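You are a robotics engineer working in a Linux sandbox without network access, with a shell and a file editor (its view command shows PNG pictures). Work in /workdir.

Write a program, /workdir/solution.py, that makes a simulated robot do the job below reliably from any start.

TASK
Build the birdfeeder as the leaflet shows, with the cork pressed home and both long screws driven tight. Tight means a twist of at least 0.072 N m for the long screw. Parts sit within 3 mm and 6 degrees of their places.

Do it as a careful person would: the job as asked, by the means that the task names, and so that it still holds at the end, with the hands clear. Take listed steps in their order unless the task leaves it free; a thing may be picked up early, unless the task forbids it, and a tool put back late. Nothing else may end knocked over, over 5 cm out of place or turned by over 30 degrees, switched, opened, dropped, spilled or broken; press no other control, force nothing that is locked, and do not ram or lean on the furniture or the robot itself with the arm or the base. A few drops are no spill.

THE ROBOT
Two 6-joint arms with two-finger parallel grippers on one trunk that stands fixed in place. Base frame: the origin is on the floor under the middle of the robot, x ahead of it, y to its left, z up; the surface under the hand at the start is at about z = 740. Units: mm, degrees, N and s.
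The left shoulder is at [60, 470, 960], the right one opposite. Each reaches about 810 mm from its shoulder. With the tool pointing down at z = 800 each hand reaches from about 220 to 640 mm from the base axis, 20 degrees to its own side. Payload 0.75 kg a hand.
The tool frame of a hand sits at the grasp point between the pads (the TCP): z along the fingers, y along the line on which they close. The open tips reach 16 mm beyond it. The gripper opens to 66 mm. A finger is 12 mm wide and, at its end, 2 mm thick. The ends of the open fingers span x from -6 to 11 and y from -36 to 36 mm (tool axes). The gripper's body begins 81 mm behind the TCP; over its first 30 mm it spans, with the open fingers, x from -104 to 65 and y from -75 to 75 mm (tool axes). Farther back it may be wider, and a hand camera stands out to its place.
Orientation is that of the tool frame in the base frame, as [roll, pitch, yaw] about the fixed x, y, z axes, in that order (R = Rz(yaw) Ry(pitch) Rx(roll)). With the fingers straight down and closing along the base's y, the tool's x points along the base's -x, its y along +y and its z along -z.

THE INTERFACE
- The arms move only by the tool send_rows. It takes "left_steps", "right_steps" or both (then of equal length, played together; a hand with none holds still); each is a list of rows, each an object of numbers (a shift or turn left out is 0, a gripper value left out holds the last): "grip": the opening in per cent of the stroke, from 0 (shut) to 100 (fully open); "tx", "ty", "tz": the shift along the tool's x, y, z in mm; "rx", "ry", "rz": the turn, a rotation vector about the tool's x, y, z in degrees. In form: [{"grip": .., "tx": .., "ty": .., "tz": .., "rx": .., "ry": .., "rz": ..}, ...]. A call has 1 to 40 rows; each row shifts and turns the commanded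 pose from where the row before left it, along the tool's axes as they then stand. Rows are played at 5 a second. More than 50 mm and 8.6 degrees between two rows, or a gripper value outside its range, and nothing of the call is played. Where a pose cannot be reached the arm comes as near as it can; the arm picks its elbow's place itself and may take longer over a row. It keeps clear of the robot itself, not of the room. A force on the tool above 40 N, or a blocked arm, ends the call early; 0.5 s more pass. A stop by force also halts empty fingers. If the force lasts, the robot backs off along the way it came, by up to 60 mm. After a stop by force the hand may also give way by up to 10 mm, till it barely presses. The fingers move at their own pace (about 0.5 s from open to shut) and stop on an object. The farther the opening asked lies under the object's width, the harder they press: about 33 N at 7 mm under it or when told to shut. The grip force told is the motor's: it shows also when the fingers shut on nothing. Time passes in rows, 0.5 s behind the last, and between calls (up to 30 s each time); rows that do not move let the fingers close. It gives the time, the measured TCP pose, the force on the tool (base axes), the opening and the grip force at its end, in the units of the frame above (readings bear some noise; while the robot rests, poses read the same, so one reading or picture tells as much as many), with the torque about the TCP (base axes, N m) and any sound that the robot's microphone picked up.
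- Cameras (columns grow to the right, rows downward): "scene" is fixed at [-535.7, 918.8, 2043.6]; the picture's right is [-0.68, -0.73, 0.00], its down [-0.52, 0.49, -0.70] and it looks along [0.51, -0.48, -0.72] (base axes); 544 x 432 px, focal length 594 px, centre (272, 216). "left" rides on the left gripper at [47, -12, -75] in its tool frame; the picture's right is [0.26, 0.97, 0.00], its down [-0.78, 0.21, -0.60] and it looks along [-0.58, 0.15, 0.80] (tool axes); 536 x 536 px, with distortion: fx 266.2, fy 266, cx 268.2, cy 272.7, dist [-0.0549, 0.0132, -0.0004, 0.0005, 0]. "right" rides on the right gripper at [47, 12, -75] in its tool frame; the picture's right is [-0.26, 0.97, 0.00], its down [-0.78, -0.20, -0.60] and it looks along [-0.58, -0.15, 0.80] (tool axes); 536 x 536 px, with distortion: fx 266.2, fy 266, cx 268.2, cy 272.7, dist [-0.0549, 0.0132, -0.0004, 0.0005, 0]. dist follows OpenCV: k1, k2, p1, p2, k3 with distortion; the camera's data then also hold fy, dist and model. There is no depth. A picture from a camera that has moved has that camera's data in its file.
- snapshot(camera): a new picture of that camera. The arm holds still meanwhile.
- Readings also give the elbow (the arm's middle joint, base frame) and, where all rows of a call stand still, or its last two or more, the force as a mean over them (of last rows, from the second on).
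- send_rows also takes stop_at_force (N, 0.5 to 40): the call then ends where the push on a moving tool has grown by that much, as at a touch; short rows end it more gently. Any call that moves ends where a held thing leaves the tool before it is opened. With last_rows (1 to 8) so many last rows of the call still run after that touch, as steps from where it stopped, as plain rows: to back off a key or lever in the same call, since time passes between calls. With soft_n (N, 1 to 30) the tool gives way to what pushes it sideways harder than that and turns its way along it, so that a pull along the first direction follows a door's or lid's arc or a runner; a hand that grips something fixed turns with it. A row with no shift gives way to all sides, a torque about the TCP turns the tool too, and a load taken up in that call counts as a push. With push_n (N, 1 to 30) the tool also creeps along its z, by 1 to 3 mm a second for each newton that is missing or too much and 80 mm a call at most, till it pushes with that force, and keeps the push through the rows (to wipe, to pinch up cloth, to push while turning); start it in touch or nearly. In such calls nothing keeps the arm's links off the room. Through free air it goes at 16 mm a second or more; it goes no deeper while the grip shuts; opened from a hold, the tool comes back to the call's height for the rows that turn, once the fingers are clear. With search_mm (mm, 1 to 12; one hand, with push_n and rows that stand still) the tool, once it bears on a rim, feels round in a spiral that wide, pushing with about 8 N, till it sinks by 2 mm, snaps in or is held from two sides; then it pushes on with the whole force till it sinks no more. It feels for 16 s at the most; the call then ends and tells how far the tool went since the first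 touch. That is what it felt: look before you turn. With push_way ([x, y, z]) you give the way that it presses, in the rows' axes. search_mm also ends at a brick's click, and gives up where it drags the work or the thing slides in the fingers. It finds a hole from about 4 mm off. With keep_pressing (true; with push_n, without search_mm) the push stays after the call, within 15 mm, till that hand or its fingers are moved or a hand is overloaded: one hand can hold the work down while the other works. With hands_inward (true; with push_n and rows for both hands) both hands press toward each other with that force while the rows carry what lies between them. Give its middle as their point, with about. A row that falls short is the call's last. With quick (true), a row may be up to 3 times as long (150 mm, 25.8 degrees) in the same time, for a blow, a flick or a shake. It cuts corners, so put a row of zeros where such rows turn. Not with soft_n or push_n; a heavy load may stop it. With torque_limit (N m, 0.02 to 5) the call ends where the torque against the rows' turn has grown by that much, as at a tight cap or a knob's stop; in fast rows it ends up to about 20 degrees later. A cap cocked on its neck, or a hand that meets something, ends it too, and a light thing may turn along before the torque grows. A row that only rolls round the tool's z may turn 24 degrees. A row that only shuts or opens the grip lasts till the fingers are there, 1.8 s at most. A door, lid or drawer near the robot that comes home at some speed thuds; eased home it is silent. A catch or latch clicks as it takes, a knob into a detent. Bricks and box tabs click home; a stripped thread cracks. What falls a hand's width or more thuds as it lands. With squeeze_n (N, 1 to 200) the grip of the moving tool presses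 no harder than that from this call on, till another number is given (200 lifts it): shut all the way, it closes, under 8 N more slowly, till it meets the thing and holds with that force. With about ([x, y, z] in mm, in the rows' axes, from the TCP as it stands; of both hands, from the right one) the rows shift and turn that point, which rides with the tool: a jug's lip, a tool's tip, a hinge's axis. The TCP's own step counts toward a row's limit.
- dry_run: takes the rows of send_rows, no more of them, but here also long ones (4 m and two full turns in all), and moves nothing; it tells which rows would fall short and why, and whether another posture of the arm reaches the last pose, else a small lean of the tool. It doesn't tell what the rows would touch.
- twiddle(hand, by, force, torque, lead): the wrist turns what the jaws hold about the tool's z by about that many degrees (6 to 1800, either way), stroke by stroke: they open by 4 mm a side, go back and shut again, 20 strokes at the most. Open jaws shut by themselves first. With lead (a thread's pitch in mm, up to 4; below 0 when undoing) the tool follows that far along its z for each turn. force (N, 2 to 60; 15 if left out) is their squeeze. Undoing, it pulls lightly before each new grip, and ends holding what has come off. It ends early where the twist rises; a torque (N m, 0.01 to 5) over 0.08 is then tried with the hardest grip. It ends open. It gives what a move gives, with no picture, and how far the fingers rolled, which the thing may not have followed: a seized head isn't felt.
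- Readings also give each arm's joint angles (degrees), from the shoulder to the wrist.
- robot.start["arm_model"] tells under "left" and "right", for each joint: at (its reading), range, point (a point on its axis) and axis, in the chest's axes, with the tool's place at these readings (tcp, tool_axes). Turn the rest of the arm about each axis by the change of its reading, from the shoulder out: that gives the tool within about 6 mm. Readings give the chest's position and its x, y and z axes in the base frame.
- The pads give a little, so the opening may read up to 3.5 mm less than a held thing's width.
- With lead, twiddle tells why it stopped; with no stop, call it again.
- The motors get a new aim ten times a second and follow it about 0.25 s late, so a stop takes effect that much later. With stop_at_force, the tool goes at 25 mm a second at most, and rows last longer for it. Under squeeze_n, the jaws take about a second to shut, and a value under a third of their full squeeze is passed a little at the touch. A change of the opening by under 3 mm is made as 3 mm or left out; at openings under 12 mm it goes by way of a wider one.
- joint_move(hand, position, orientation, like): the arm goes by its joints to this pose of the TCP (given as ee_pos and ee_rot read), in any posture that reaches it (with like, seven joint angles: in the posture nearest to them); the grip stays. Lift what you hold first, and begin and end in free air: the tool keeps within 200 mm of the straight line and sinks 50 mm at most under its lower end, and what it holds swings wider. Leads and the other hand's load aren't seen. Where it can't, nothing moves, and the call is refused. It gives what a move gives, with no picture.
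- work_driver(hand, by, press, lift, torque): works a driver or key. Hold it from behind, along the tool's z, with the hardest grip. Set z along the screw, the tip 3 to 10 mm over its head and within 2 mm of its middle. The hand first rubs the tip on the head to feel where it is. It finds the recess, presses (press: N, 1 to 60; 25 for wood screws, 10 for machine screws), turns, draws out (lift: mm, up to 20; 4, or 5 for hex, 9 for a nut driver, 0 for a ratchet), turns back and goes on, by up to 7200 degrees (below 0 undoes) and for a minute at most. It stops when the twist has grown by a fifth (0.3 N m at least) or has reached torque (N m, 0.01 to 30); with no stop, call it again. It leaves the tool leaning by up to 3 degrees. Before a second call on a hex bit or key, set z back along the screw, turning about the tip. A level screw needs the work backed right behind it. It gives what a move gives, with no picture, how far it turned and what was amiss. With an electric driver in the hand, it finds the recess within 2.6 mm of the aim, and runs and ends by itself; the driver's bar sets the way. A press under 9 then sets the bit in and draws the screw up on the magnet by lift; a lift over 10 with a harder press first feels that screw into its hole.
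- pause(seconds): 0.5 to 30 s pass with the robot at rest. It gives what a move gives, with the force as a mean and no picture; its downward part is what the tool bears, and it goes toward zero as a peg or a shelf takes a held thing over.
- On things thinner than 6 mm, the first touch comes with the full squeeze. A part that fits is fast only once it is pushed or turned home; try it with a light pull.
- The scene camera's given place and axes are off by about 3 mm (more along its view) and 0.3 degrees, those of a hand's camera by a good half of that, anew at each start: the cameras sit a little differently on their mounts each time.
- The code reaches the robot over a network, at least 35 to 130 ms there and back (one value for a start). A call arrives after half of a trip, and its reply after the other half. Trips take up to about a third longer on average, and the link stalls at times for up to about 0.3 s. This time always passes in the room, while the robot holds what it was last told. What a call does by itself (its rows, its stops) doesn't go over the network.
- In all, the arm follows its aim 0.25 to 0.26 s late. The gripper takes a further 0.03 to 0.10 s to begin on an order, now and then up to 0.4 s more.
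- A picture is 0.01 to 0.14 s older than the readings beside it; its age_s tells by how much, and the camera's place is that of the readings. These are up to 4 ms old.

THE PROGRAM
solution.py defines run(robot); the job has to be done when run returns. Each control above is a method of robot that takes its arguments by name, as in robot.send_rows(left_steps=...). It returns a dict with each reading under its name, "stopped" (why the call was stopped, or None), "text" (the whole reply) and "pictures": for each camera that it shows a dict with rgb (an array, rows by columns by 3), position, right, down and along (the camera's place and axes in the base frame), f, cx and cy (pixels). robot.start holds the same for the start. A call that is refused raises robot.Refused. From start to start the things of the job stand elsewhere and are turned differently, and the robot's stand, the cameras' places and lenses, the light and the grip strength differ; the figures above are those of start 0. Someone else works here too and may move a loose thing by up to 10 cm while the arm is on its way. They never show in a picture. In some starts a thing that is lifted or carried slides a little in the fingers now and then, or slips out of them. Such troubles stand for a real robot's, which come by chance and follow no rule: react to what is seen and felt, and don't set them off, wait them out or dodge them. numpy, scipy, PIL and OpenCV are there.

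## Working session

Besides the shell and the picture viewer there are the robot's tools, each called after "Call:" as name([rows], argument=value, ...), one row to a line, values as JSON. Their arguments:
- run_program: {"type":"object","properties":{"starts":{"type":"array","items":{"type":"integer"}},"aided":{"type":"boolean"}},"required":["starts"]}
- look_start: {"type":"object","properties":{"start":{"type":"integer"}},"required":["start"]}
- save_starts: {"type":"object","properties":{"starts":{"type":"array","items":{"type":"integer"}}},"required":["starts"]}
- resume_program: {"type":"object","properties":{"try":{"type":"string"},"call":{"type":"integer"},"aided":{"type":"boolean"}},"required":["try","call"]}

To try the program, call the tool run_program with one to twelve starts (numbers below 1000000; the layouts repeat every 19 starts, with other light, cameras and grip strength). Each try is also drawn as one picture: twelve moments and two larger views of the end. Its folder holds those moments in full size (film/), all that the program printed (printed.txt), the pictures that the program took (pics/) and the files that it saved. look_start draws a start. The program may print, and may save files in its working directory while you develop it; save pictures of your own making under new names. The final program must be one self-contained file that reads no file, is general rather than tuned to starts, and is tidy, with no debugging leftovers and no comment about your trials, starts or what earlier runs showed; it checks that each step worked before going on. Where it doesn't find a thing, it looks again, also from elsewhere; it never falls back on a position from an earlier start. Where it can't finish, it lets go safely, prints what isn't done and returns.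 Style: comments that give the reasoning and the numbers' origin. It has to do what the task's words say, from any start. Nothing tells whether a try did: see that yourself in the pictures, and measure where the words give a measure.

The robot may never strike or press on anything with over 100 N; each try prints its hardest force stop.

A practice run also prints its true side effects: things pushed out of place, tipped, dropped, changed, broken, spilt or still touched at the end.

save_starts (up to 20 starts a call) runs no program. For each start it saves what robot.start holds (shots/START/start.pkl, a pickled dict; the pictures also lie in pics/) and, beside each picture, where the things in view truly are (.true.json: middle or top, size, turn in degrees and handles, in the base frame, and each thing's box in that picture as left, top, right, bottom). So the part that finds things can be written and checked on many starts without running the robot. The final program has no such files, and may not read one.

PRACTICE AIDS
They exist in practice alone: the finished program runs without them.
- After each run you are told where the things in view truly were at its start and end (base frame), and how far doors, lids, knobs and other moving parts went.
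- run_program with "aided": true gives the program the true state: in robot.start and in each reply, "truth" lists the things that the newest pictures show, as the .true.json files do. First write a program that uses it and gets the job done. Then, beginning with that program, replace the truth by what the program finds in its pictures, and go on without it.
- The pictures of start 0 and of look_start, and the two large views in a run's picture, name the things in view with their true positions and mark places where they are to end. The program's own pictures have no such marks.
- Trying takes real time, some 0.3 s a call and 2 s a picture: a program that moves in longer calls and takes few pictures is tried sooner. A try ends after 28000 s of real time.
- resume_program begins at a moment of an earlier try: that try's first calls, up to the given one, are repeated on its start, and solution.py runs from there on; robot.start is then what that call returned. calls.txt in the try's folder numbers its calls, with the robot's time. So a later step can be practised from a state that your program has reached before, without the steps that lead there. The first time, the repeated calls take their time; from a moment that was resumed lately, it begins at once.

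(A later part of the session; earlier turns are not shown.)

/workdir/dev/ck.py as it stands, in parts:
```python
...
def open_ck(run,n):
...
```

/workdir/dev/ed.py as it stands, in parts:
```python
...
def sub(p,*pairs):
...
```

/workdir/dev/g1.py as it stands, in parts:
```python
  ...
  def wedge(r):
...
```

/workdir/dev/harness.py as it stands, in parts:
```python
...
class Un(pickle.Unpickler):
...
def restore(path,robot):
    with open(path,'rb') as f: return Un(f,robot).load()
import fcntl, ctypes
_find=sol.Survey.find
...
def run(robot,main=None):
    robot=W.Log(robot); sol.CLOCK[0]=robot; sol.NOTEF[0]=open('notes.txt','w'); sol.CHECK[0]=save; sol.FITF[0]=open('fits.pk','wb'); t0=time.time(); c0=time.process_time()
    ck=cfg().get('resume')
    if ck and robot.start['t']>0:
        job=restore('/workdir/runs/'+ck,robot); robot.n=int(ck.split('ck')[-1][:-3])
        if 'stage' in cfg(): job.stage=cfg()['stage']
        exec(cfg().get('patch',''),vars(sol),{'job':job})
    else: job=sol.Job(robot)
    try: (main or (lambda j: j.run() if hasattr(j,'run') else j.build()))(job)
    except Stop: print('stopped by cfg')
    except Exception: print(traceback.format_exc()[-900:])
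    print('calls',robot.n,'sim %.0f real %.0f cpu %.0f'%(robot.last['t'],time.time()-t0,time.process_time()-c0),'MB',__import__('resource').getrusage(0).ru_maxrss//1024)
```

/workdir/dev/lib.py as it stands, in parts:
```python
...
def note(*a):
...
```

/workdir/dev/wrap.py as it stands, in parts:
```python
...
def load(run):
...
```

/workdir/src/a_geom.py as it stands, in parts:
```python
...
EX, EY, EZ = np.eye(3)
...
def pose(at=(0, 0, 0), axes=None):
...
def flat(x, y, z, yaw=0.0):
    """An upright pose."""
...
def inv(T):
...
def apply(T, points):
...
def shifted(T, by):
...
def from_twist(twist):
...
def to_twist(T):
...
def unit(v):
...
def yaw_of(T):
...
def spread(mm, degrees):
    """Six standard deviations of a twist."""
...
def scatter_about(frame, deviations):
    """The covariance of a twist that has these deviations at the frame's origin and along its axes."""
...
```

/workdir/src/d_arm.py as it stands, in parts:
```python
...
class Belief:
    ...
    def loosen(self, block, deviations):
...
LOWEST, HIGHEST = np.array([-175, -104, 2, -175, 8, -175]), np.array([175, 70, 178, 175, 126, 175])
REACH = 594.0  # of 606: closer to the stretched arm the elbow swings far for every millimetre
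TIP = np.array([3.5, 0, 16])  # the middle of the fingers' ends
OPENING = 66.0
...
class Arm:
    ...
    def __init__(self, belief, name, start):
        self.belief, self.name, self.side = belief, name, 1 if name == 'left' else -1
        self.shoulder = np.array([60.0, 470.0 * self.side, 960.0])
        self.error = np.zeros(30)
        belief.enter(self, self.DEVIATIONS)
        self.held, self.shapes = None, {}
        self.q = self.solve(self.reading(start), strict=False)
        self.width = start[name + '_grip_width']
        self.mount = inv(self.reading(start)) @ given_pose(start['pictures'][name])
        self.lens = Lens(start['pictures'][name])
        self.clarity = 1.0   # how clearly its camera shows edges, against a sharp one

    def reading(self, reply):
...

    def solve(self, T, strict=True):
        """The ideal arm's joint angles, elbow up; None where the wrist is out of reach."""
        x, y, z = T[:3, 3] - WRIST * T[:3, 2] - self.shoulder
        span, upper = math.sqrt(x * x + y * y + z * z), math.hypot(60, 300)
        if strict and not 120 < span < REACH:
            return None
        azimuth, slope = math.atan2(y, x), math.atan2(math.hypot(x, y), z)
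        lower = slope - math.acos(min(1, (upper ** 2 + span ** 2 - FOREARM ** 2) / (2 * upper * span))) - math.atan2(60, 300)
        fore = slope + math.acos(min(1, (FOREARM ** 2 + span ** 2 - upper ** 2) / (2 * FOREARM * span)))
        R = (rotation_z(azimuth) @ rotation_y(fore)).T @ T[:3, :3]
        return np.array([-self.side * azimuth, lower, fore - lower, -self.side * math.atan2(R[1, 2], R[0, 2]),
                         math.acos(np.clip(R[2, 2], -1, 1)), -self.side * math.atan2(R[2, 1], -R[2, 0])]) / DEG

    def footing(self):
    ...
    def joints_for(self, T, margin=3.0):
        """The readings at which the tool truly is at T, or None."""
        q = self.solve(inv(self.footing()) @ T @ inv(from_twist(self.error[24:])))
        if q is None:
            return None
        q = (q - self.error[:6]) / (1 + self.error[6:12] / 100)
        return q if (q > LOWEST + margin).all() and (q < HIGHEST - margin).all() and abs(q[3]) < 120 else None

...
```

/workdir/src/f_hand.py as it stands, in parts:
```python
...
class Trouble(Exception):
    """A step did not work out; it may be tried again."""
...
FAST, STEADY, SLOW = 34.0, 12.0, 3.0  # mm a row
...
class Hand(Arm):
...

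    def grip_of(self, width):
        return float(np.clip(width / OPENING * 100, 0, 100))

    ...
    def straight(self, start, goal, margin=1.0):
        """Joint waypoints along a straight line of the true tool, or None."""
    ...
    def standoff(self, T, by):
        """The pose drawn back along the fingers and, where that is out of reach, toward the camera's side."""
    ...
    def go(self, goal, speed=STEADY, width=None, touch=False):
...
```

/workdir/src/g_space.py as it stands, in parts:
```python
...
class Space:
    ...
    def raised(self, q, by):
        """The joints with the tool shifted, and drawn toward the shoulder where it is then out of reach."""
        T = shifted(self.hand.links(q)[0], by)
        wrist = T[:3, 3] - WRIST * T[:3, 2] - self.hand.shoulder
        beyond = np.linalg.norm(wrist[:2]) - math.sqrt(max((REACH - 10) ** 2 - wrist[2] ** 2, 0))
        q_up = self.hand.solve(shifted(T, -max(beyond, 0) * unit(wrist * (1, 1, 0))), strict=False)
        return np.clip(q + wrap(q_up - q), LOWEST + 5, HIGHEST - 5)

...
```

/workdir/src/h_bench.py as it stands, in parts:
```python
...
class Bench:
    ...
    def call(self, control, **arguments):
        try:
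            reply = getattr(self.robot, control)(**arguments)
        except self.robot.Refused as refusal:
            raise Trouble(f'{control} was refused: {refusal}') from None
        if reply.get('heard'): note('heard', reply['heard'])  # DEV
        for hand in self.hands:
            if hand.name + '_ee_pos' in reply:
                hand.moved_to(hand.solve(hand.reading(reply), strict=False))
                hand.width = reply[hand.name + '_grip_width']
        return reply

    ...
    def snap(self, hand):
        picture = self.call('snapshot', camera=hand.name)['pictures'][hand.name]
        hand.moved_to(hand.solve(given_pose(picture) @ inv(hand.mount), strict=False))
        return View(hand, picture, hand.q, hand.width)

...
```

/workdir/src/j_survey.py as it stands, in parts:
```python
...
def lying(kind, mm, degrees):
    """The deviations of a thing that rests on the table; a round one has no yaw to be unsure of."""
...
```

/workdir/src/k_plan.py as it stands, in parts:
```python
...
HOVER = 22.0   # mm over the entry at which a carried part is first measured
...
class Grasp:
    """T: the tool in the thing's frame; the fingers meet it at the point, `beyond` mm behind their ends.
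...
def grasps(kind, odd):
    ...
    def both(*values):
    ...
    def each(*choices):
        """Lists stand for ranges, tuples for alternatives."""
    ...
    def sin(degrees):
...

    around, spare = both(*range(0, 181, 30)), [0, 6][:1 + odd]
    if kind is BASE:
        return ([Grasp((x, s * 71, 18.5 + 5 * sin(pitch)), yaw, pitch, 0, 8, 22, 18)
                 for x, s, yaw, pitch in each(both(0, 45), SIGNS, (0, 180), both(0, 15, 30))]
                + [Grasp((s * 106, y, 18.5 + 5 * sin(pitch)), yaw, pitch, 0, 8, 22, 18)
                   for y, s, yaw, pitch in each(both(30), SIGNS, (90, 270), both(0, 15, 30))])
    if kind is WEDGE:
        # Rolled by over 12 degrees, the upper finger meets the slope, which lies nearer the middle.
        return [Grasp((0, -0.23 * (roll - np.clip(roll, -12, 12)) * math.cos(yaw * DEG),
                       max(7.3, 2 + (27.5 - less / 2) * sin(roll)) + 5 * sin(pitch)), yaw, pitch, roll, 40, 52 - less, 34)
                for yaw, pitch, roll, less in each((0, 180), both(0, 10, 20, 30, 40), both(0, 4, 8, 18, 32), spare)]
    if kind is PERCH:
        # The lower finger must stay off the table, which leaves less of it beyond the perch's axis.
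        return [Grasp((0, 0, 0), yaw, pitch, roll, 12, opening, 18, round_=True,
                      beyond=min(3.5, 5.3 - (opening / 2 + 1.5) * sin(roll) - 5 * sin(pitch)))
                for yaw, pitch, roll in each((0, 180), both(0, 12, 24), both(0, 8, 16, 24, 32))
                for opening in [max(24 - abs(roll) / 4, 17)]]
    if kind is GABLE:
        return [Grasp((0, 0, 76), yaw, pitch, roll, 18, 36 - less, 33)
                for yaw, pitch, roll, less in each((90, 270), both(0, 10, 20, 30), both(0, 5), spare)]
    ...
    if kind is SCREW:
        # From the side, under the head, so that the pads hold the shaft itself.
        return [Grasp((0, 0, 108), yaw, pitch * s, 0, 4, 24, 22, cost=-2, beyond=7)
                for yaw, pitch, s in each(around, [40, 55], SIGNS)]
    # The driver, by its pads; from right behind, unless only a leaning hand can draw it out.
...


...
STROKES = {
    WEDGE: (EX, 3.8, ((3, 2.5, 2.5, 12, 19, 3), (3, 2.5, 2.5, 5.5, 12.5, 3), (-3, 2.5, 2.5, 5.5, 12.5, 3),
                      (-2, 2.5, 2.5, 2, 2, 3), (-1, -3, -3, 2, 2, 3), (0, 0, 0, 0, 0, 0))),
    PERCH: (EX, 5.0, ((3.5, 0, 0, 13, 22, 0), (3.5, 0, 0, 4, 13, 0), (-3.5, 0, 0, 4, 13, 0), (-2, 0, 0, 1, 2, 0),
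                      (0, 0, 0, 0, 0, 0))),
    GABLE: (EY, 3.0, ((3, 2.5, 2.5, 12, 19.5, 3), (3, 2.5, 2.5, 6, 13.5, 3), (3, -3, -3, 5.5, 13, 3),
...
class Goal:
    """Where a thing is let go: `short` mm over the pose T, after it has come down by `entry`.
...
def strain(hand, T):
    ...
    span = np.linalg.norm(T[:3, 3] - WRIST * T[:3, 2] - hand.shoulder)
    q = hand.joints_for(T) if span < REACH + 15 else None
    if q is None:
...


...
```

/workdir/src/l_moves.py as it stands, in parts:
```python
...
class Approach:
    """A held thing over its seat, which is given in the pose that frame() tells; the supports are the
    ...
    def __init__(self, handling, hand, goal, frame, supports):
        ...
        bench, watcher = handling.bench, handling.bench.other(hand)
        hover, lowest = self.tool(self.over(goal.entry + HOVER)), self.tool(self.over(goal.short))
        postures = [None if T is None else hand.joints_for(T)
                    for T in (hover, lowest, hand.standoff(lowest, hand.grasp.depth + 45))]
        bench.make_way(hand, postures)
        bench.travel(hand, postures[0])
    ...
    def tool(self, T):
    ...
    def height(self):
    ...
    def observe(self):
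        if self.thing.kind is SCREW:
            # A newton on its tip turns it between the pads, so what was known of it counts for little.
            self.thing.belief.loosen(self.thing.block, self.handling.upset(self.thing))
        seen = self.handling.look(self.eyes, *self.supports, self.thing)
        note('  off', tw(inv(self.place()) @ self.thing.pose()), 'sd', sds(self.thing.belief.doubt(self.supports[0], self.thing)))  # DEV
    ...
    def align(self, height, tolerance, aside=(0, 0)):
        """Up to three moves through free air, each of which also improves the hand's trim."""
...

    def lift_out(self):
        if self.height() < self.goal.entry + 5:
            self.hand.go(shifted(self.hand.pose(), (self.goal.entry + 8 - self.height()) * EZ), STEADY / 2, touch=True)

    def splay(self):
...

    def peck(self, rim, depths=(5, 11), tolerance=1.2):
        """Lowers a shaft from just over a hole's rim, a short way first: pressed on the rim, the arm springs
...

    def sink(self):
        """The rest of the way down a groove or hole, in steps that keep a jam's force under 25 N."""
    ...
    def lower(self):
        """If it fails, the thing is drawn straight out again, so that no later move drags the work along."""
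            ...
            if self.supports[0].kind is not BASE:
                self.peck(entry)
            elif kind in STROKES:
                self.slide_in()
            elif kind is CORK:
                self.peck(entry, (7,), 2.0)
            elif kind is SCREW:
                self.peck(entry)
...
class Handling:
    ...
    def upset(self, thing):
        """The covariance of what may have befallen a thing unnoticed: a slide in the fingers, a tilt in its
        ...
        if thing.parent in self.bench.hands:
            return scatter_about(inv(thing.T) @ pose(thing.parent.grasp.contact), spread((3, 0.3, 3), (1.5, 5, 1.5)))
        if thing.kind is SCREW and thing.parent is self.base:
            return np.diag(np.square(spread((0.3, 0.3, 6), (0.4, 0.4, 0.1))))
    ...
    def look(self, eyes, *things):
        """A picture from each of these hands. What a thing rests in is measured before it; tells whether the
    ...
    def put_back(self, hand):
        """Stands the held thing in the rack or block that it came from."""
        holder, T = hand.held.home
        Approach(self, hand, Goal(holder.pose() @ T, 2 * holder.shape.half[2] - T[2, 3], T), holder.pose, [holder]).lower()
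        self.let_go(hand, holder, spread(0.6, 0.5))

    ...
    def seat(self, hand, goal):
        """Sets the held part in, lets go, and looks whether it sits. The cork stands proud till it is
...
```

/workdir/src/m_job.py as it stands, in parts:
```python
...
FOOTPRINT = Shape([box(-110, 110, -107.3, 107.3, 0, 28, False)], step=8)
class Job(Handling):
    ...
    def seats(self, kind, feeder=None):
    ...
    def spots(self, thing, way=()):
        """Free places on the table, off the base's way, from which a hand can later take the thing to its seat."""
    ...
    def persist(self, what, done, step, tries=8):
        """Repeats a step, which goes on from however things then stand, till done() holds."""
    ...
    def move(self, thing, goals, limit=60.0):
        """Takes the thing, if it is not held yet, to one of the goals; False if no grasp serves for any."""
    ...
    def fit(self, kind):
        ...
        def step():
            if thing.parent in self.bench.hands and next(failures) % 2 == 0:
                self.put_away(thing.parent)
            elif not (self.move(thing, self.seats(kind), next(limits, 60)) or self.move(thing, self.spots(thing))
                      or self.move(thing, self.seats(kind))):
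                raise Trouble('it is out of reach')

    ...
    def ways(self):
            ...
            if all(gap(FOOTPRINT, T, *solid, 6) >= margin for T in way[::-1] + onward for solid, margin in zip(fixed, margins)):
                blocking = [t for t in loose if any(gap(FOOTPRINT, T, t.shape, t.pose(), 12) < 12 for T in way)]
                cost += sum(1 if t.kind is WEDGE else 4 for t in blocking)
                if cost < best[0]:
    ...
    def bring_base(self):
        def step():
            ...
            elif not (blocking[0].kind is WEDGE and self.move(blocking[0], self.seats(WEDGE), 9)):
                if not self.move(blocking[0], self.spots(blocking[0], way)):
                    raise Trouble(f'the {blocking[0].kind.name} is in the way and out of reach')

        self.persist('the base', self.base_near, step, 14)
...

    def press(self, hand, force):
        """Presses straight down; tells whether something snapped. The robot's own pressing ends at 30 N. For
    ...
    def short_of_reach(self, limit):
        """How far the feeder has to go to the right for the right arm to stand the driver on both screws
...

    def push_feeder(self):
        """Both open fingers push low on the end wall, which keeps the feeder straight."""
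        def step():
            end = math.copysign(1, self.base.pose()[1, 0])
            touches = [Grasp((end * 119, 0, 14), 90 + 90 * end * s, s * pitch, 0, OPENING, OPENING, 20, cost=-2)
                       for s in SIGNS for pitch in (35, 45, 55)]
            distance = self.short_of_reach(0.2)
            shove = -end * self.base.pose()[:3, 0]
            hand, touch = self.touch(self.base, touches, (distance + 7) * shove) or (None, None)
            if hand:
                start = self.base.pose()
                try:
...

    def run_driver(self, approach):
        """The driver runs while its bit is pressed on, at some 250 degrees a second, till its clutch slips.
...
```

View /workdir/tmp/a.png

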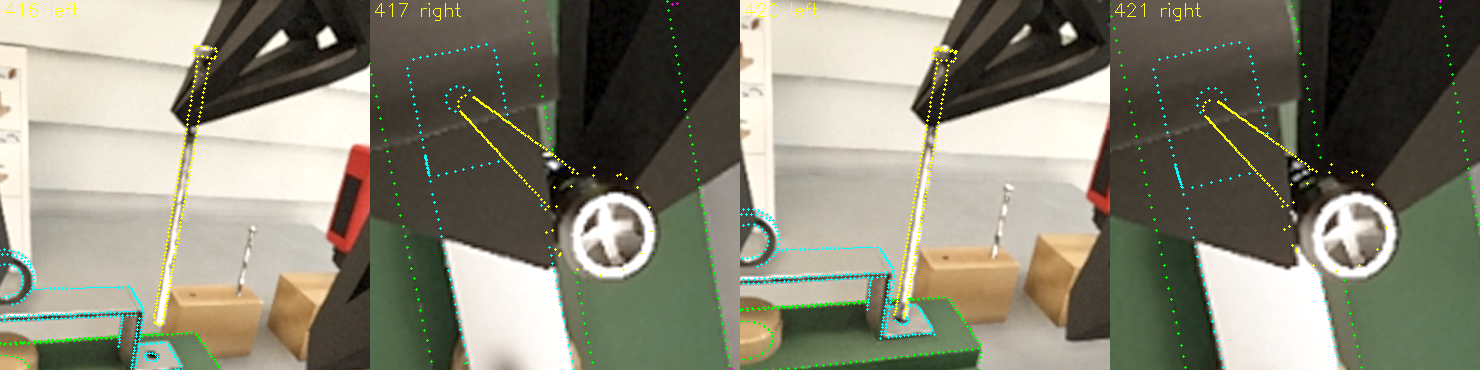

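```bash
cd /workdir; python - <<'EOF'
import glob,re,numpy as np
from scipy.spatial.transform import Rotation as R
for run in sorted(glob.glob('runs/028*')+glob.glob('runs/027*')):
    L=open(run+'/notes.txt').read().split('\n')
    for i,l in enumerate(L):
        m=re.search(r'plan screw (\w+) cost ([\d.]+) grasp \[(.*?)\].*goal \[(.*?)\] (\S+)',l)
        if m:
            D=np.diag([-1.,1,-1]); M=D@R.from_rotvec(np.radians(np.array(m[3].split(),float))).as_matrix()
            cam=-M[2,0]  # tool x up component
            sd=next((re.search(r'sd \[(.*?)\]',x)[1] for x in L[i:i+40] if ' off ' in x),None); w=next((x.split('watch')[1] for x in L[i:i+40] if 'watch' in x),None)
            if sd: print(run[-11:],m[1][0],m[2],'x_up %.2f'%M[2,0],'fingers heading %.0f'%(np.degrees(np.arctan2(M[1,2],M[0,2]))+float(m[5])),'goal',m[4].split()[:2],'sd',sd.split()[:2],w)
EOF
```

```text
027_start39 r 3.16 x_up -0.64 fingers heading -269 goal ['338.8', '-41.5'] sd ['0.22', '0.31']  left 16 [0.9 0.96 1.02]
027_start39 r 4.39 x_up -0.64 fingers heading -269 goal ['337.2', '108.6'] sd ['0.21', '0.48']  left 22 [5.01 5.14 5.18]
027_start39 r 4.17 x_up -0.64 fingers heading 61 goal ['337.5', '108.2'] sd ['0.25', '0.35']  left 18 [4.01 4.62 4.89]
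027_start41 r 2.78 x_up -0.64 fingers heading -271 goal ['335.8', '-69.8'] sd ['0.28', '0.4']  left 13 [1.06 1.07 1.28]
027_start41 r 4.05 x_up -0.64 fingers heading -271 goal ['338.5', '80.3'] sd ['0.7', '0.98']  left 17 [5.05 5.22 5.36]
027_start41 r 2.72 x_up -0.64 fingers heading 89 goal ['336.5', '-69.8'] sd ['0.17', '0.33']  left 13 [1.04 1.11 1.16]
027_start42 r 2.46 x_up -0.64 fingers heading 89 goal ['340.7', '-43.2'] sd ['0.21', '0.38']  left 15 [0.93 0.99 1.05]
027_start42 r 3.82 x_up -0.64 fingers heading 89 goal ['342.6', '105.8'] sd ['0.17', '0.29']  left 19 [5.02 5.12 5.28]
027_start42 r 3.11 x_up -0.64 fingers heading 64 goal ['347.3', '88.3'] sd ['0.29', '0.38']  left 21 [4.1 4.66 4.94]
027_start42 r 4.59 x_up -0.64 fingers heading 34 goal ['348.2', '87.8'] sd ['0.48', '0.33']  left 16 [3.97 4.69 4.82]
027_start43 r 2.99 x_up -0.64 fingers heading -269 goal ['340.4', '-40.8'] sd ['0.17', '0.31']  left 15 [0.91 0.96 1.03]
027_start43 r 3.61 x_up -0.64 fingers heading 61 goal ['336.6', '108.9'] sd ['0.26', '0.55']  left 16 [4.96 5.19 5.19]
027_start43 r 2.91 x_up -0.64 fingers heading 32 goal ['336.7', '109.3'] sd ['0.46', '0.4']  left 17 [4.33 4.67 4.94]
027_start43 r 2.33 x_up -0.64 fingers heading -268 goal ['342.1', '-40.6'] sd ['0.18', '0.32']  left 15 [0.98 1.09 1.11]
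027_start43 r 3.82 x_up -0.64 fingers heading -214 goal ['331.6', '-44.8'] sd ['0.23', '0.42']  left 17 [0.92 1.06 1.07]
027_start43 r 3.45 x_up -0.64 fingers heading -214 goal ['331.4', '-44.6'] sd ['0.24', '0.36']  left 17 [0.79 0.9 1.05]
027_start43 r 3.43 x_up -0.64 fingers heading -214 goal ['331.1', '-44.8'] sd ['0.23', '0.36']  left 17 [0.8 0.92 1.06]
027_start43 r 3.46 x_up -0.64 fingers heading -214 goal ['331.', '-44.4'] sd ['0.2', '0.27']  left 17 [0.8 0.92 1.05]
027_start43 r 3.53 x_up -0.64 fingers heading -214 goal ['331.', '-44.3'] sd ['0.18', '0.24']  left 18 [0.8 0.92 1.05]
027_start44 r 2.86 x_up -0.64 fingers heading -271 goal ['339.3', '-74.'] sd ['0.24', '0.33']  left 14 [0.78 0.83 0.94]
027_start44 r 4.31 x_up -0.64 fingers heading 89 goal ['343.', '75.8'] sd ['0.19', '0.4']  left 20 [4.3 5.24 5.24]
027_start48 r 2.75 x_up -0.64 fingers heading -270 goal ['344.7', '-44.3'] sd ['0.2', '0.4']  left 17 [0.84 0.9 0.93]
027_start48 r 2.74 x_up -0.64 fingers heading -270 goal ['344.4', '-44.5'] sd ['0.2', '0.4']  left 17 [0.84 0.9 0.93]
027_start48 r 2.74 x_up -0.64 fingers heading -270 goal ['344.3', '-44.5'] sd ['0.2', '0.4']  left 17 [0.84 0.9 0.93]
027_start48 r 4.60 x_up -0.64 fingers heading -270 goal ['344.1', '105.5'] sd ['0.17', '0.47']  left 25 [4.99 5.07 5.15]
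027_start48 r 4.60 x_up -0.64 fingers heading -270 goal ['344.2', '105.5'] sd ['0.17', '0.47']  left 25 [4.99 5.07 5.15]
027_start49 r 2.76 x_up -0.64 fingers heading -271 goal ['339.', '-67.7'] sd ['0.23', '0.28']  left 15 [0.9 0.98 1.02]
027_start49 r 4.15 x_up -0.64 fingers heading 89 goal ['342.8', '81.4'] sd ['0.22', '0.47']  left 22 [5.01 5.11 5.12]
027_start51 r 2.81 x_up -0.64 fingers heading -271 goal ['339.9', '-85.5'] sd ['0.22', '0.28']  left 13 [0.85 0.87 0.95]
027_start51 r 4.15 x_up -0.64 fingers heading 89 goal ['343.4', '64.2'] sd ['0.17', '0.44']  left 19 [5.02 5.1 5.18]
028_start59 r 0.70 x_up -0.64 fingers heading -268 goal ['347.3', '-39.9'] sd ['0.26', '0.29']  left 15 [0.98 1.01 1.02]
028_start59 r 1.03 x_up -0.64 fingers heading 62 goal ['342.9', '109.9'] sd ['0.26', '0.34']  left 17 [1.15 1.28 1.29]
028_start59 r 1.39 x_up -0.64 fingers heading 62 goal ['341.4', '108.7'] sd ['0.29', '0.46']  left 23 [2.74 2.89 3. ]
028_start64 r 0.68 x_up -0.64 fingers heading 89 goal ['337.', '-48.7'] sd ['0.26', '0.3']  left 15 [1.04 1.06 1.12]
028_start64 r 0.81 x_up 0.64 fingers heading 89 goal ['338.6', '101.3'] sd ['0.9', '0.53']  left 28 [2.44 2.63 2.67]
028_start65 r 0.76 x_up 0.64 fingers heading -270 goal ['340.9', '-6.9'] sd ['0.98', '0.65']  left 20 [2.06 3.33 3.38]
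028_start65 r 0.54 x_up 0.64 fingers heading -269 goal ['343.1', '-7.3'] sd ['1.46', '0.86']  left 20 [1.7 1.93 3.13]
028_start65 r 2.98 x_up 0.64 fingers heading -239 goal ['343.2', '-7.2'] sd ['0.61', '2.55']  left 27 [2.17 2.18 2.44]
028_start72 r 0.58 x_up -0.64 fingers heading -268 goal ['330.3', '-12.'] sd ['0.24', '0.28']  left 15 [1.16 1.16 1.26]
028_start72 r 1.33 x_up 0.64 fingers heading 62 goal ['324.9', '137.8'] sd ['0.91', '0.53']  left 24 [2.7 2.77 2.87]
028_start72 r 1.35 x_up 0.64 fingers heading -268 goal ['326.3', '138.'] sd ['0.72', '0.81']  left 30 [2.17 2.5 2.52]
028_start73 r 0.72 x_up -0.64 fingers heading 90 goal ['339.2', '-41.4'] sd ['0.3', '0.37']  left 15 [1.06 1.06 1.15]
028_start73 r 0.73 x_up -0.64 fingers heading 60 goal ['339.7', '107.6'] sd ['0.22', '0.3']  left 17 [1.13 1.26 1.28]
028_start75 r 0.68 x_up -0.64 fingers heading 89 goal ['338.4', '-42.6'] sd ['0.26', '0.42']  left 15 [1.11 1.13 1.21]
028_start75 r 0.93 x_up 0.64 fingers heading -271 goal ['342.1', '107.'] sd ['0.72', '0.86']  left 28 [2.66 2.76 2.88]
```

```bash
cd /workdir; cat > tmp/e.py <<'EOF'
exec(open('dev/ed.py').read())
sub('k_plan.py',
("""        # From the side, under the head, so that the pads hold the shaft itself.
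        return [Grasp((0, 0, 108), yaw, pitch * s, 0, 4, 24, 22, cost=-2, beyond=7)
""", """        # From the side, under the head, so that the pads hold the shaft itself; and with the camera on the
        # lower side, since from above a finger hides the shaft.
        return [Grasp((0, 0, 108), yaw, pitch * s, 0, 4, 24, 22, cost=8 * (s < 0) - 2, beyond=7)
"""))
sub('l_moves.py',
("""            # A newton on its tip turns it between the pads, so what was known of it counts for little.
            self.thing.belief.loosen(self.thing.block, self.handling.upset(self.thing))
""", """            # A newton on its tip turns it between the pads.
            self.thing.belief.loosen(self.thing.block, self.hand.play_of(spread((0.3, 0.1, 0.3), (0.7, 4, 0.7))))
"""),
("""            return scatter_about(inv(thing.T) @ pose(thing.parent.grasp.contact), spread((3, 0.3, 3), (1.5, 5, 1.5)))
""", """            return thing.parent.play_of(spread((3, 0.3, 3), (1.5, 5, 1.5)))
"""),
("""    def lift_out(self):
        if self.height() < self.goal.entry + 5:
            self.hand.go(shifted(self.hand.pose(), (self.goal.entry + 8 - self.height()) * EZ), STEADY / 2, touch=True)
""", """    def rise(self, height, speed=SLOW):
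        \"\"\"Straight up from where it is, so that nothing is dragged along.\"\"\"
        if self.height() < height - 2:
            self.hand.go(shifted(self.hand.pose(), (height - self.height()) * EZ), speed, touch=True)

    def lift_out(self):
        self.rise(self.goal.entry + 8, STEADY / 2)
"""))
between('l_moves.py', "    def peck(self, rim", "    def sink(self):", '''    def poise(self, rim, tolerance, aside):
        """Brings the tip over a rim, higher than the arm scatters, and measures it there. aside() is its line."""
        self.rise(rim + 4.5)
        self.align(rim + 4.5, 2.5 * tolerance, aside())
        self.observe()
        self.align(rim + 4.5, tolerance, aside())

    def dips(self, rim, aside):
        """Lowers the tip only 6 mm past the rim, since pressed on it the arm springs aside; tells whether it went in."""
        self.go(rim - 6, aside)
        return self.height() < rim - 3.6

    def peck(self, rim, tolerance=1.2):
        """Lowers a shaft into a hole. Where it stops, it is measured again, and later aimed a millimetre off, all round."""
        for attempt in range(9):
            aside = (attempt > 2) * np.array([math.cos(2.4 * attempt), math.sin(2.4 * attempt)])
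            self.poise(rim, tolerance, lambda: aside)
            if self.dips(rim, aside):
                return
        raise Trouble(f'the {self.thing.kind.name} does not go in')

    def hole(self, kind):
        """How far the screw's hole in the roof or the hanger is off the seat."""
        part, = (support for support in self.supports if support.kind is kind)
        holes = apply(inv(self.frame() @ self.goal.seat) @ part.pose(), [(s * GABLE_X, 0, 0) for s in SIGNS])
        return min(holes[:, :2], key=np.linalg.norm)

    def thread(self):
        """Hanger and roof lie loose, and their holes a little apart. The tip is aimed between the two, but within
        the hanger's. If it then stands on the roof, it draws the hanger along to the roof's hole."""
        def between():
            apart = self.hole(ROOF) - self.hole(HANGER)
            return self.hole(HANGER) + apart / max(2, np.linalg.norm(apart) / 0.6)

        rim = self.goal.entry
        for attempt in range(10):
            stray = 0.7 * (attempt > 3) * np.array([math.cos(2.4 * attempt), math.sin(2.4 * attempt)])
            self.poise(rim, 1.1, lambda: between() + stray)
            note('  holes', self.hole(HANGER), self.hole(ROOF))  # DEV
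            if self.dips(rim, between() + stray):
                return
            if self.height() < rim - 0.8:
                self.go(self.height() + 0.3, self.hole(ROOF) + 0.5 * unit(self.hole(ROOF) - self.hole(HANGER)))
                if self.dips(rim, self.hole(ROOF)):
                    return
        raise Trouble('the screw does not go in')

''')
sub('l_moves.py',
("""                self.peck(entry, (7,), 2.0)
""", """                self.peck(entry, 2.0)
"""),
("""                self.peck(entry)
                # Under""", """                self.thread()
                # Under"""))
sub('f_hand.py',
("""    def grip_of(self, width):""", """    def play_of(self, deviations):
        \"\"\"The covariance of the held thing's pose, if it shifts and turns between the pads by these deviations.\"\"\"
        return scatter_about(inv(self.held.T) @ pose(self.grasp.contact), deviations)

    def grip_of(self, width):"""))
EOF
python tmp/e.py; sed -n '/def sink/,/sticks/p' src/l_moves.py; grep -n "def scatter_about" -A6 src/a_geom.py; grep -n "def unit" -A4 src/a_geom.py; ls runs/028_start65/ck* runs/028_start59/ck5*| tr '\n' ' '
```

```text
    def sink(self):
        """The rest of the way down a groove or hole, in steps that keep a jam's force under 25 N."""
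        for height in np.linspace(self.height(), self.goal.short, 2 + int((self.height() - self.goal.short) / 25))[1:]:
            self.go(height, speed=STEADY / 2)
            if self.height() > height + 6:
                raise Trouble(f'the {self.thing.kind.name} sticks')
98:def scatter_about(frame, deviations):
99-    """The covariance of a twist that has these deviations at the frame's origin and along its axes."""
100-    A = adjoint(frame)
101-    return A @ np.diag(np.square(deviations)) @ A.T
72:def unit(v):
73-    v = np.asarray(v, float)
74-    return v / np.maximum(np.linalg.norm(v, axis=-1, keepdims=True), 1e-9)
75-
76-
runs/028_start59/ck52.pk runs/028_start59/ck526.pk runs/028_start59/ck566.pk runs/028_start59/ck580.pk runs/028_start65/ck110.pk runs/028_start65/ck139.pk runs/028_start65/ck166.pk runs/028_start65/ck192.pk runs/028_start65/ck220.pk runs/028_start65/ck256.pk runs/028_start65/ck284.pk runs/028_start65/ck316.pk runs/028_start65/ck33.pk runs/028_start65/ck343.pk runs/028_start65/ck356.pk runs/028_start65/ck402.pk runs/028_start65/ck472.pk runs/028_start65/ck526.pk runs/028_start65/ck578.pk runs/028_start65/ck61.pk runs/028_start65/ck632.pk runs/028_start65/ck689.pk runs/028_start65/ck747.pk runs/028_start65/ck78.pk runs/028_start65/ck801.pk runs/028_start65/ck97.pk 
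```

```bash
cd /workdir; head -5 dev/top.py | cut -c1-200; cat dev/g1.py | head -30 | cut -c1-220; python - <<'EOF'
import pickle
L=pickle.load(open('tmp/lay.pkl','rb'))
print(type(L), type(L[0]))
for i in range(19):
    l=L[i]; ts=l if isinstance(l,list) else [t for v in l.values() for t in (v if isinstance(v,list) else [v])]
    print(i,' '.join('%s(%d,%d,%s)'%(t['name'].split()[-1][:5],*t['centre'][:2],t.get('yaw')) for t in ts if 'centre' in t and (t['centre'][0]<275 or 'base' in t['name'])))
EOF
```

```text
"top-down drawing of layouts"
exec(open('/workdir/dev/sv.py').read())
def top(items,label,S=0.5):
    im=np.full((int(720*S),int(1200*S),3),255,np.uint8)
    P=lambda p:np.int32(np.c_[(620-p[:,1])*S,(840-p[:,0])*S])
"explore feasible hand poses at hard things"
src=open('/workdir/dev/plantest.py').read().split('print_=print')[0]; exec(src)
def mk(lay):
    r=Fake(globals(),lay); r.layout=lay; r.pics=0; j=Job(r); j.take_stock(); return j
def explore(j,thing,make,n=6000,drop=()):
    rnd=np.random.default_rng(0); out=[]
    for hand in j.bench.hands:
        sp=j.bench.space(hand,list(drop),postures=[]); sp2=j.bench.space(hand,[thing]+list(drop),postures=[])
        for _ in range(n):
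            g,par=make(rnd); T=thing.pose()@g.T; q=hand.joints_for(T)
            if q is None: continue
            room=min(sp.room(q,g.opening,(),12)+5,sp2.room(q,g.opening,(),12))
            if room>0: out.append((room,strain(hand,T),hand.name,np.round(par)))
    out.sort(key=lambda o:-(min(o[0],10)-o[1]-abs(o[3][2])/4))
    for o in out[:7]: print('  room %.1f strain %.1f'%o[:2],*o[2:])
    print('  n',len(out))
if __name__=='__main__':
  def cork(r):
    p=r.uniform((0,-60,-12),(360,60,12)); return Grasp((0,0,13.5+5*abs(math.sin(p[1]*DEG))),*p,34,44,19),p
  def hang(r):
    p=r.uniform((0,-60,-25,-50),(1,60,25,50)); p[0]=180*(p[0]>.5); return Grasp((p[3],0,30),*p[:3],24,36,19),p
  def ring(r):
    p=r.uniform((0,-60,-15,-20),(1,60,15,20)); p[0]=180*(p[0]>.5)+p[3]; return Grasp((0,0,45),*p[:3],4.8,22,19),p
  def rim(r):
    p=r.uniform((0,-60,-30,-15),(1,60,30,15)); p[0]=90+180*(p[0]>.5)+p[3]; return Grasp((0,0,49.7),*p[:3],25,36,19,beyond=7),p
  def wedge(r):
    p=r.uniform((0,-50,-45,-45),(1,50,45,45)); p[0]=180*(p[0]>.5); return Grasp((p[3],0,max(7.3, 1.5 + 25.5 * abs(math.sin(p[2]*DEG))) + 5 * abs(math.sin(p[1]*DEG))),*p[:3],40,46,19),p
  for lay,kind,makes in ((2,CORK,[cork]),(7,CORK,[cork]),(16,HANGER,[hang,ring,rim]),(12,HANGER,[ring]),(9,WEDGE,[wedge])):
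    j=mk(lay)
    for m in makes:
<class 'dict'> <class 'list'>
0 base(447,30,-104.0) wedge(261,10,-78.0) perch(215,283,-91.0) gable(261,479,-115.0) roof(255,-278,-84.0) cork(216,136,28.0)
1 base(467,62,90.0) wedge(246,108,-82.0) perch(261,302,-89.0)
2 base(532,33,-82.0) wedge(254,-25,-67.0) perch(246,269,-81.0)
3 base(498,-21,-175.0) perch(239,136,-105.0) cork(258,-112,-75.0)
4 base(511,14,29.0)
5 base(443,48,-79.0) wedge(255,87,-109.0) perch(244,327,-78.0)
6 base(438,-23,-90.0) wedge(247,4,-106.0) gable(273,407,-118.0)
7 base(487,21,-146.0) wedge(263,14,-86.0) perch(258,306,-93.0)
8 base(548,91,-87.0) perch(271,221,-68.0)
9 base(366,-57,-94.0) wedge(198,43,-91.0) perch(188,228,-92.0) gable(259,395,-65.0) roof(251,-312,-89.0)
10 base(477,77,103.0) perch(254,378,-105.0)
11 base(470,-36,-95.0) wedge(270,-22,-121.0) perch(257,184,-83.0) cork(262,-120,-20.0)
12 base(390,-54,6.0) wedge(208,50,-88.0) cork(231,-81,-57.0)
13 base(473,-37,101.0) perch(229,250,-95.0) cork(253,-65,-87.0)
14 base(429,-16,-81.0) wedge(247,-9,-103.0) perch(250,210,-73.0) gable(264,389,-87.0)
15 base(537,51,-4.0)
16 base(508,32,-96.0)
17 base(531,47,86.0) perch(220,287,-93.0)
18 base(429,10,-114.0) wedge(245,53,-87.0) perch(205,301,-86.0) roof(266,-302,-102.0) cork(245,-129,-18.0)
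```

```bash
cd /workdir; cat > tmp/e.py <<'EOF'
exec(open('dev/ed.py').read())
between('k_plan.py', "        # Rolled by over 12 degrees, the upper finger", "    if kind is PERCH:", '''        # Rolled by over 12 degrees, the upper finger would meet the slope and ride up on it.
        return [Grasp((x, 0, max(7.3, 2 + (27.5 - less / 2) * sin(roll)) + 5 * sin(pitch)), yaw, pitch, roll, 40, 52 - less, 34,
                      cost=abs(x) / 10)
                for x, yaw, pitch, roll, less in each(both(0, 32), (0, 180), both(0, 10, 20, 30, 40), both(0, 4, 8, 12), spare)]
''')
sub('m_job.py',
("""                blocking = [t for t in loose if any(gap(FOOTPRINT, T, t.shape, t.pose(), 12) < 12 for T in way)]
""", """                # What would be left between the base and the robot's stand is in the way, too.
                blocking = [t for t in loose if any(gap(FOOTPRINT, T, t.shape, t.pose(), 12) < 12
                                                    for T in way + [shifted(way[-1], -30 * EX)])]
"""),
("""                if not self.move(blocking[0], self.spots(blocking[0], way)):
                    raise Trouble(f'the {blocking[0].kind.name} is in the way and out of reach')
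""", """                if not self.move(blocking[0], self.spots(blocking[0], way), 25):
                    if not (self.rake(blocking[0]) or self.move(blocking[0], self.spots(blocking[0], way))):
                        raise Trouble(f'the {blocking[0].kind.name} is in the way and out of reach')
"""),
("""                      or self.move(thing, self.seats(kind))):
""", """                      or self.rake(thing) or self.move(thing, self.seats(kind))):
"""))
between('m_job.py', "    def push_feeder(self):", "    def run_driver(self", '''    def push_feeder(self):
        """Both open fingers push low on the end wall, which keeps the feeder straight."""
        def step():
            end = math.copysign(1, self.base.pose()[1, 0])
            touches = [Grasp((end * 119, 0, 14), 90 + 90 * end * s, s * pitch, 0, OPENING, OPENING, 20, cost=-2)
                       for s in SIGNS for pitch in (35, 45, 55)]
            self.push(self.base, touches, -end * self.base.pose()[:3, 0], self.short_of_reach(0.2), 7)

        self.persist('pushing the feeder', lambda: not self.base.lost and self.short_of_reach(0.9) == 0, step, 4)

''')
sub('m_job.py',
("""    def press(self, hand, force):""", '''    def push(self, thing, touches, way, distance, slack):
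        """Pushes a thing over the table by the distance; the fingers start `slack` mm short of it."""
        hand, touch = self.touch(thing, touches, (distance + slack) * way) or (None, None)
        if hand:
            start = thing.pose()
            try:
                hand.go(shifted(start @ touch.T, (distance + slack) * way), STEADY / 2, touch=True)
            finally:
                gone = max((hand.pose() - start @ touch.T)[:3, 3] @ way - slack, 0)
                thing.put(None, shifted(start, gone * way), lying(thing.kind, 4, 3))
            hand.go(hand.standoff(hand.pose(), 75))
            thing.lost = not self.look([hand], thing)
            note('pushed', thing.T[:3, 3], yaw_of(thing.T))  # DEV

    def rake(self, thing):
        """Close to the stand no hand fits round the wedge. The shut fingers, leaning away from the stand by
        their own taper, reach its near slope and draw it out as far as there is room. False if that is no help."""
        if thing.kind is not WEDGE or thing.parent is not None or thing.pose()[0, 3] > 240:
            return False
        near, solids = -math.copysign(1, thing.pose()[0, 1]), self.bench.solids([thing])
        way = -near * thing.pose()[:3, 1]
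        room = next((by for by in range(0, 55, 3) if any(gap(thing.shape, shifted(thing.pose(), by * way), *solid, 1) < 1
                                                         for solid in solids)), 55) - 4
        touches = [Grasp((0, near * (y + 5.5), 31.8 - 0.955 * y), 90 + 90 * s, pitch, -s * near * roll, 0, 0, 45,
                         cost=(12 - y) / 2, round_=True)
                   for y in (5, 7, 9, 12) for s in SIGNS for pitch in range(-30, 31, 10) for roll in (16, 20, 24)]
        if room > 10:
            self.push(thing, touches, way, room, 4)
        return room > 10

    def press(self, hand, force):'''))
sub('../dev/harness.py',
("""    if ck and robot.start['t']>0:
        job=restore('/workdir/runs/'+ck,robot); robot.n=int(ck.split('ck')[-1][:-3])
""", """    if ck and robot.start['t']>0:
        def when(c):
            n=c.split('ck')[-1][:-3]
            return next(float(l.split()[1]) for l in open('/workdir/runs/'+c.split('/')[0]+'/notes.txt') if l.split()[0]==n)
        ck=min(ck,key=lambda c:abs(when(c)-robot.start['t'])) if isinstance(ck,list) else ck; print('resumed',ck)
        job=restore('/workdir/runs/'+ck,robot); robot.n=int(ck.split('ck')[-1][:-3])
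"""),
("""    with open(path,'rb') as f: return Un(f,robot).load()
""", """    with open(path,'rb') as f: job=Un(f,robot).load()
    for h in job.bench.hands: h.__dict__.setdefault('played',0)
    return job
"""))
EOF
python tmp/e.py; cat > tmp/t1.py <<'EOF'
exec(open('dev/ck.py').read())
import re
n=max(int(f.split('ck')[-1][:-3]) for f in glob.glob('runs/028_start72/ck*'))
print([l for l in open('runs/028_start72/notes.txt') if 'TROUBLE' in l or 'plan driver' in l][-7:])
job,L,first=open_ck('028_start72',n); h=job.bench.right; d=h.held; holder,T=d.home
print(tw(inv(d.T)@inv(h.grasp.T)), tw(inv(DOWN_T)@h.grasp.T))
for yaw in (-20,0,20):
  for up in (0,64,69,78,86):
    W_=shifted(holder.pose()@T@flat(0,0,0,yaw),up*EZ)@inv(d.T); q=h.solve(inv(h.footing())@W_,strict=False); q=(q-h.error[:6])/(1+h.error[6:12]/100)
    print(yaw,up,np.linalg.norm((inv(h.footing())@W_)[:3,3]-WRIST*W_[:3,2]-h.shoulder).round(1),q.round(0),h.joints_for(W_) is not None)
EOF
python tmp/t1.py; cat dev/pt.sh
```

```text
['608 1440 TROUBLE putting the driver away the right arm cannot reach\n', '608 1440 TROUBLE putting the driver away the right arm cannot reach\n', '608 1440 TROUBLE putting the driver away the right arm cannot reach\n', '608 1440 TROUBLE putting the driver away the right arm cannot reach\n', '609 1450 TROUBLE putting the driver away the right arm cannot reach\n', '609 1450 TROUBLE putting the driver away the right arm cannot reach\n', '609 1450 TROUBLE putting the driver away the right arm cannot reach\n']
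[ 1.43 13.75 -0.56  5.56 -0.79 -0.63] [  -0.     -2.32 -155.62    3.3    -3.3    89.96]
-20 0 573.5 [17. 46. 50.  6. 85. 41.] True
-20 64 592.2 [17. 46. 37.  6. 98. 42.] True
-20 69 593.9 [17. 46. 35.  6. 99. 42.] True
-20 78 597.1 [ 17.  47.  32.   6. 102.  42.] False
-20 86 600.1 [ 17.  48.  28.   6. 104.  42.] False
0 0 575.9 [18. 46. 48.  5. 86. 22.] True
0 64 594.5 [17. 47. 34.  6. 99. 22.] True
0 69 596.3 [ 17.  48.  33.   6. 101.  22.] False
0 78 599.4 [ 17.  49.  29.   6. 103.  22.] False
0 86 602.4 [ 17.  50.  25.   6. 106.  22.] False
20 0 577.5 [18. 47. 47.  5. 87.  2.] True
20 64 596.1 [ 18.  48.  33.   5. 100.   2.] False
20 69 597.8 [ 18.  49.  31.   5. 102.   2.] False
20 78 601.0 [ 18.  50.  27.   5. 105.   2.] False
20 86 603.9 [ 18.  51.  22.   5. 108.   2.] False
cd /workdir; python dev/plantest.py ${1:-0,2,4,6,8,10,12,14,16,18} > tmp/pt_a.txt 2>&1 & cd /workdir; python dev/plantest.py ${2:-1,3,5,7,9,11,13,15,17} > tmp/pt_b.txt 2>&1; wait; cat tmp/pt_a.txt tmp/pt_b.txt
```

```bash
cd /workdir; cat > tmp/e.py <<'EOF'
exec(open('dev/ed.py').read())
sub('d_arm.py',
("""REACH = 594.0  # of 606: closer to the stretched arm the elbow swings far for every millimetre
""", """REACH = 604.0  # of the wrist from the shoulder, with the arm all but stretched
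"""),
("""    def solve(self, T, strict=True):
        \"\"\"The ideal arm's joint angles, elbow up; None where the wrist is out of reach.\"\"\"
""", """    def solve(self, T, reach=None):
        \"\"\"The ideal arm's joint angles, elbow up; None where the wrist is beyond the reach, if one is given.\"\"\"
"""),
("        if strict and not 120 < span < REACH:", "        if reach and not 120 < span < reach:"),
("self.solve(self.reading(start), strict=False)", "self.solve(self.reading(start))"),
("""        \"\"\"The readings at which the tool truly is at T, or None.\"\"\"
        q = self.solve(inv(self.footing()) @ T @ inv(from_twist(self.error[24:])))
""", """        \"\"\"The readings at which the tool truly is at T, or None. The margin is in degrees from the joints' ends;
        each also keeps the wrist 3 mm from the stretch, where the elbow swings far for every millimetre.\"\"\"
        q = self.solve(inv(self.footing()) @ T @ inv(from_twist(self.error[24:])), REACH - 3 * min(margin, 4))
"""))
sub('g_space.py', ("(REACH - 10) ** 2", "(REACH - 20) ** 2"), ("unit(wrist * (1, 1, 0))), strict=False)", "unit(wrist * (1, 1, 0))))"))
sub('h_bench.py', ("hand.solve(hand.reading(reply), strict=False)", "hand.solve(hand.reading(reply))"),
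 ("inv(hand.mount), strict=False)", "inv(hand.mount))"))
sub('k_plan.py', ("span < REACH + 15", "span < REACH + 5"))
sub('l_moves.py',
("""        hover, lowest = self.tool(self.over(goal.entry + HOVER)), self.tool(self.over(goal.short))
        postures = [None if T is None else hand.joints_for(T)
                    for T in (hover, lowest, hand.standoff(lowest, hand.grasp.depth + 45))]
""", """        hovers = (self.tool(self.over(goal.entry + share * HOVER)) for share in (1, 0.8, 0.6))
        hover, lowest = next((T for T in hovers if hand.joints_for(T, 1.0) is not None), None), self.tool(self.over(goal.short))
        postures = [None if T is None else hand.joints_for(T, 1.0)
                    for T in (hover, lowest, hand.standoff(lowest, hand.grasp.depth + 45))]
"""),
("""                self.peck(entry)
            elif kind in STROKES:""", """                self.peck(entry)
                self.goal.likeness = np.eye(4)
            elif kind in STROKES:"""),
("""        \"\"\"Stands the held thing in the rack or block that it came from.\"\"\"
        holder, T = hand.held.home
        Approach(self, hand, Goal(holder.pose() @ T, 2 * holder.shape.half[2] - T[2, 3], T), holder.pose, [holder]).lower()
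""", """        \"\"\"Stands the held thing in the rack or block that it came from. If it has turned between the pads, it may
        be out of reach upright; it then enters with some of that lean, which the hole takes out of it.\"\"\"
        thing, (holder, T) = hand.held, hand.held.home
        entry, turned = 2 * holder.shape.half[2] - T[2, 3], to_twist(hand.grasp.T @ thing.T) * (0, 0, 0, 1, 1, 0)
        over = shifted(holder.pose() @ T, (entry + 0.6 * HOVER) * EZ)
        lean = next((from_twist(share * turned) for share in (0, 0.3, 0.6)
                     if hand.joints_for(over @ from_twist(share * turned) @ inv(thing.T), 1.5) is not None), from_twist(turned))
        Approach(self, hand, Goal(holder.pose() @ T, entry, T, lean), holder.pose, [holder]).lower()
"""))
sub('m_job.py',
("""        table, and so does one that has failed to go in twice.\"\"\"""", """        table, and so does one that has failed to go in twice; but a pane goes no more easily into its rack.\"\"\""""),
("""            if thing.parent in self.bench.hands and next(failures) % 2 == 0:""", """            if thing.parent in self.bench.hands and kind is not PANE and next(failures) % 2 == 0:"""))
EOF
python tmp/e.py; grep -ln "strict=" dev/*.py src/*.py; sed -i 's/, *strict=False//g' dev/*.py; cat dev/plantest.py | cut -c1-200; bash dev/pt.sh 9,15 12,1
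```

```text
dev/c39.py
dev/ck.py
dev/rs.py
dev/sv.py
dev/t1.py
dev/t2.py
"offline: the whole job with a perfect world (no pictures)"
exec(open('/workdir/dev/sv.py').read())
from fake import Fake
import traceback
Hand.lag=lambda s,q,way: np.zeros(6)
def open_to(s,w):
    if w==0: w=getattr(s,'next_size',0)
    s.send([{'grip':s.grip_of(w)}]); return w
Hand.open_to=open_to
_close=Handling.close_on
def close_on(s,hand,thing,grasp): hand.next_size=grasp.size; return _close(s,hand,thing,grasp)
Handling.close_on=close_on
def look(s,eyes,*things): s.bench.robot.n+=len(eyes); s.bench.robot.pics+=len(eyes); return True
Handling.look=look
_let=Handling.let_go
def let_go(s,hand,parent,dev):
    t=hand.held; _let(s,hand,parent,dev)
    if parent is s.base and t.kind in (ROOF,HANGER): t.T=shifted(t.T,2*EZ)
Handling.let_go=let_go
_wd=Hand.withdraw
def withdraw(s,by):
    _wd(s,by)
    if s.held is None: c=s.bench.of(CORK)[0]; c.T=pose((0,0,30.5)); s.bench.heard='snap'
Hand.withdraw=withdraw
Job.run_driver=lambda s,a:(a.hand.withdraw(-30*EZ),True)[1]
Survey.draw_outlooks=lambda s,h:[]
LEAF={0:(742,184,-87),1:(749,279,-100),2:(783,232,-86),3:(795,116,-88),4:(793,302,-91),5:(717,222,-96),6:(675,123,-86),7:(755,214,-91),8:(785,238,-87),9:(668,260,-99),10:(768,224,-99)}
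def stock(s):
    b=s.bench; tr=truths(LAY[b.robot.layout]); sx=[T for k,T in tr if k is PANE_RACK][0][0,3]-490
    x,y,a=LEAF.get(b.robot.layout,(740+sx,200,-90)); tr.append((LEAFLET,flat(x,y,740,a)))
    for k,T in tr:
        if k not in (PANE,SCREW,HAND_DRIVER):
            if k is PERCH: T=flat(*T[:2,3],746 if T[2,3]<750 else 755.7,yaw_of(T))
            s.fill(b.add(k,T,lying(k,1,1)))
    s.base=b.of(BASE)[0]; b.unseen=[]; b.park(b.left); b.park(b.right)
Survey.take_stock=stock
print_=print
for lay in map(int,sys.argv[1].split(',')):
    r=Fake(globals(),lay); r.layout=lay; r.pics=0; t0=time.time(); NOTEF[0]=open(f'/workdir/tmp/plan{lay}.txt','w')
    msgs=[]; print=lambda *a,**k: msgs.append(a[0])
    try: j=Job(r); j.run(); res=''
    except Trouble as e: res='TROUBLE '+str(e)
    except Exception: res=traceback.format_exc()
    L=open(f'/workdir/tmp/plan{lay}.txt').read().split('\n')
    print_(lay,res,set(msgs),'calls',r.n,'pics',r.pics,'sim %.0f'%r.t,'cpu %.0f'%(time.time()-t0),' '.join(l.split()[1][:3]+l.split()[2][0]+'%.0f'%float(l.split()[4]) for l in L if l.startswith('plan'
9  {'The birdfeeder is built.'} calls 480 pics 168 sim 995 cpu 28 wedl10 wedl2 perl7 perl15 gabl0 gabl3 panl0 panl1 roor1 corr3 hanr3 scrr1 scrr1 drir1 drir0 ["3.32 [338.  0.] ['wedge']"]
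15  {'The birdfeeder is built.'} calls 483 pics 165 sim 1068 cpu 22 wedl4 corl3 perl4 perl8 gabl1 gabl1 panl0 panl0 roor2 corl2 hanr4 scrr1 scrr2 drir2 drir0 ["10.30 [328. 60.] ['wedge', 'cork']"]
12  {'The birdfeeder is built.'} calls 483 pics 173 sim 980 cpu 26 wedl8 corr3 wedl2 perl8 perl5 gabl0 gabl3 panl0 panl1 roor1 corr3 hanr5 scrr1 scrr1 drir1 drir0 ["10.70 [338. -10.] ['wedge', 'cork']"]
1  {'The birdfeeder is built.'} calls 445 pics 160 sim 906 cpu 11 wedl8 perl6 perl8 gabl0 gabl1 panl0 panl0 roor1 corr5 hanr4 scrr1 scrr1 drir1 drir0 ["1.00 [338. 30.] ['wedge']"]
```

```bash
cd /workdir; head -8 tmp/plan9.txt | cut -c1-140; head -8 tmp/plan12.txt | cut -c1-140; cat solution.py; cat tmp/cfg.json
```

```text
way 3.32 [338.  0.] ['wedge']
touch left 8.10 [24. 0. 0.]
  settle [-0. -0. -0.]
  settle [-0. -0. 0.]
pushed [242.  42.2 740. ] -91.00
way 3.32 [338.  0.] ['wedge']
plan wedge left cost 9.88 grasp [ -0.   6.3 -179.9]  goal [370. 480. 740.] -90.00 0.00
  settle [-0. 0. 0.]
way 10.70 [338. -10.] ['wedge', 'cork']
touch left 3.99 [ -0.  37.4 -176.1]
  settle [0. 0. 0.]
  settle [0. 0. 0.]
pushed [246.  51.3 740. ] -88.00
way 10.70 [338. -10.] ['wedge', 'cork']
plan wedge left cost 8.25 grasp [ -0.   6.3 -179.9]  goal [545. 240. 740.] -90.00 0.00
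  settle [ 0. 0. -0.]
import sys
sys.path.insert(0,'/workdir/dev')
from harness import run
{"troubles":8}
```

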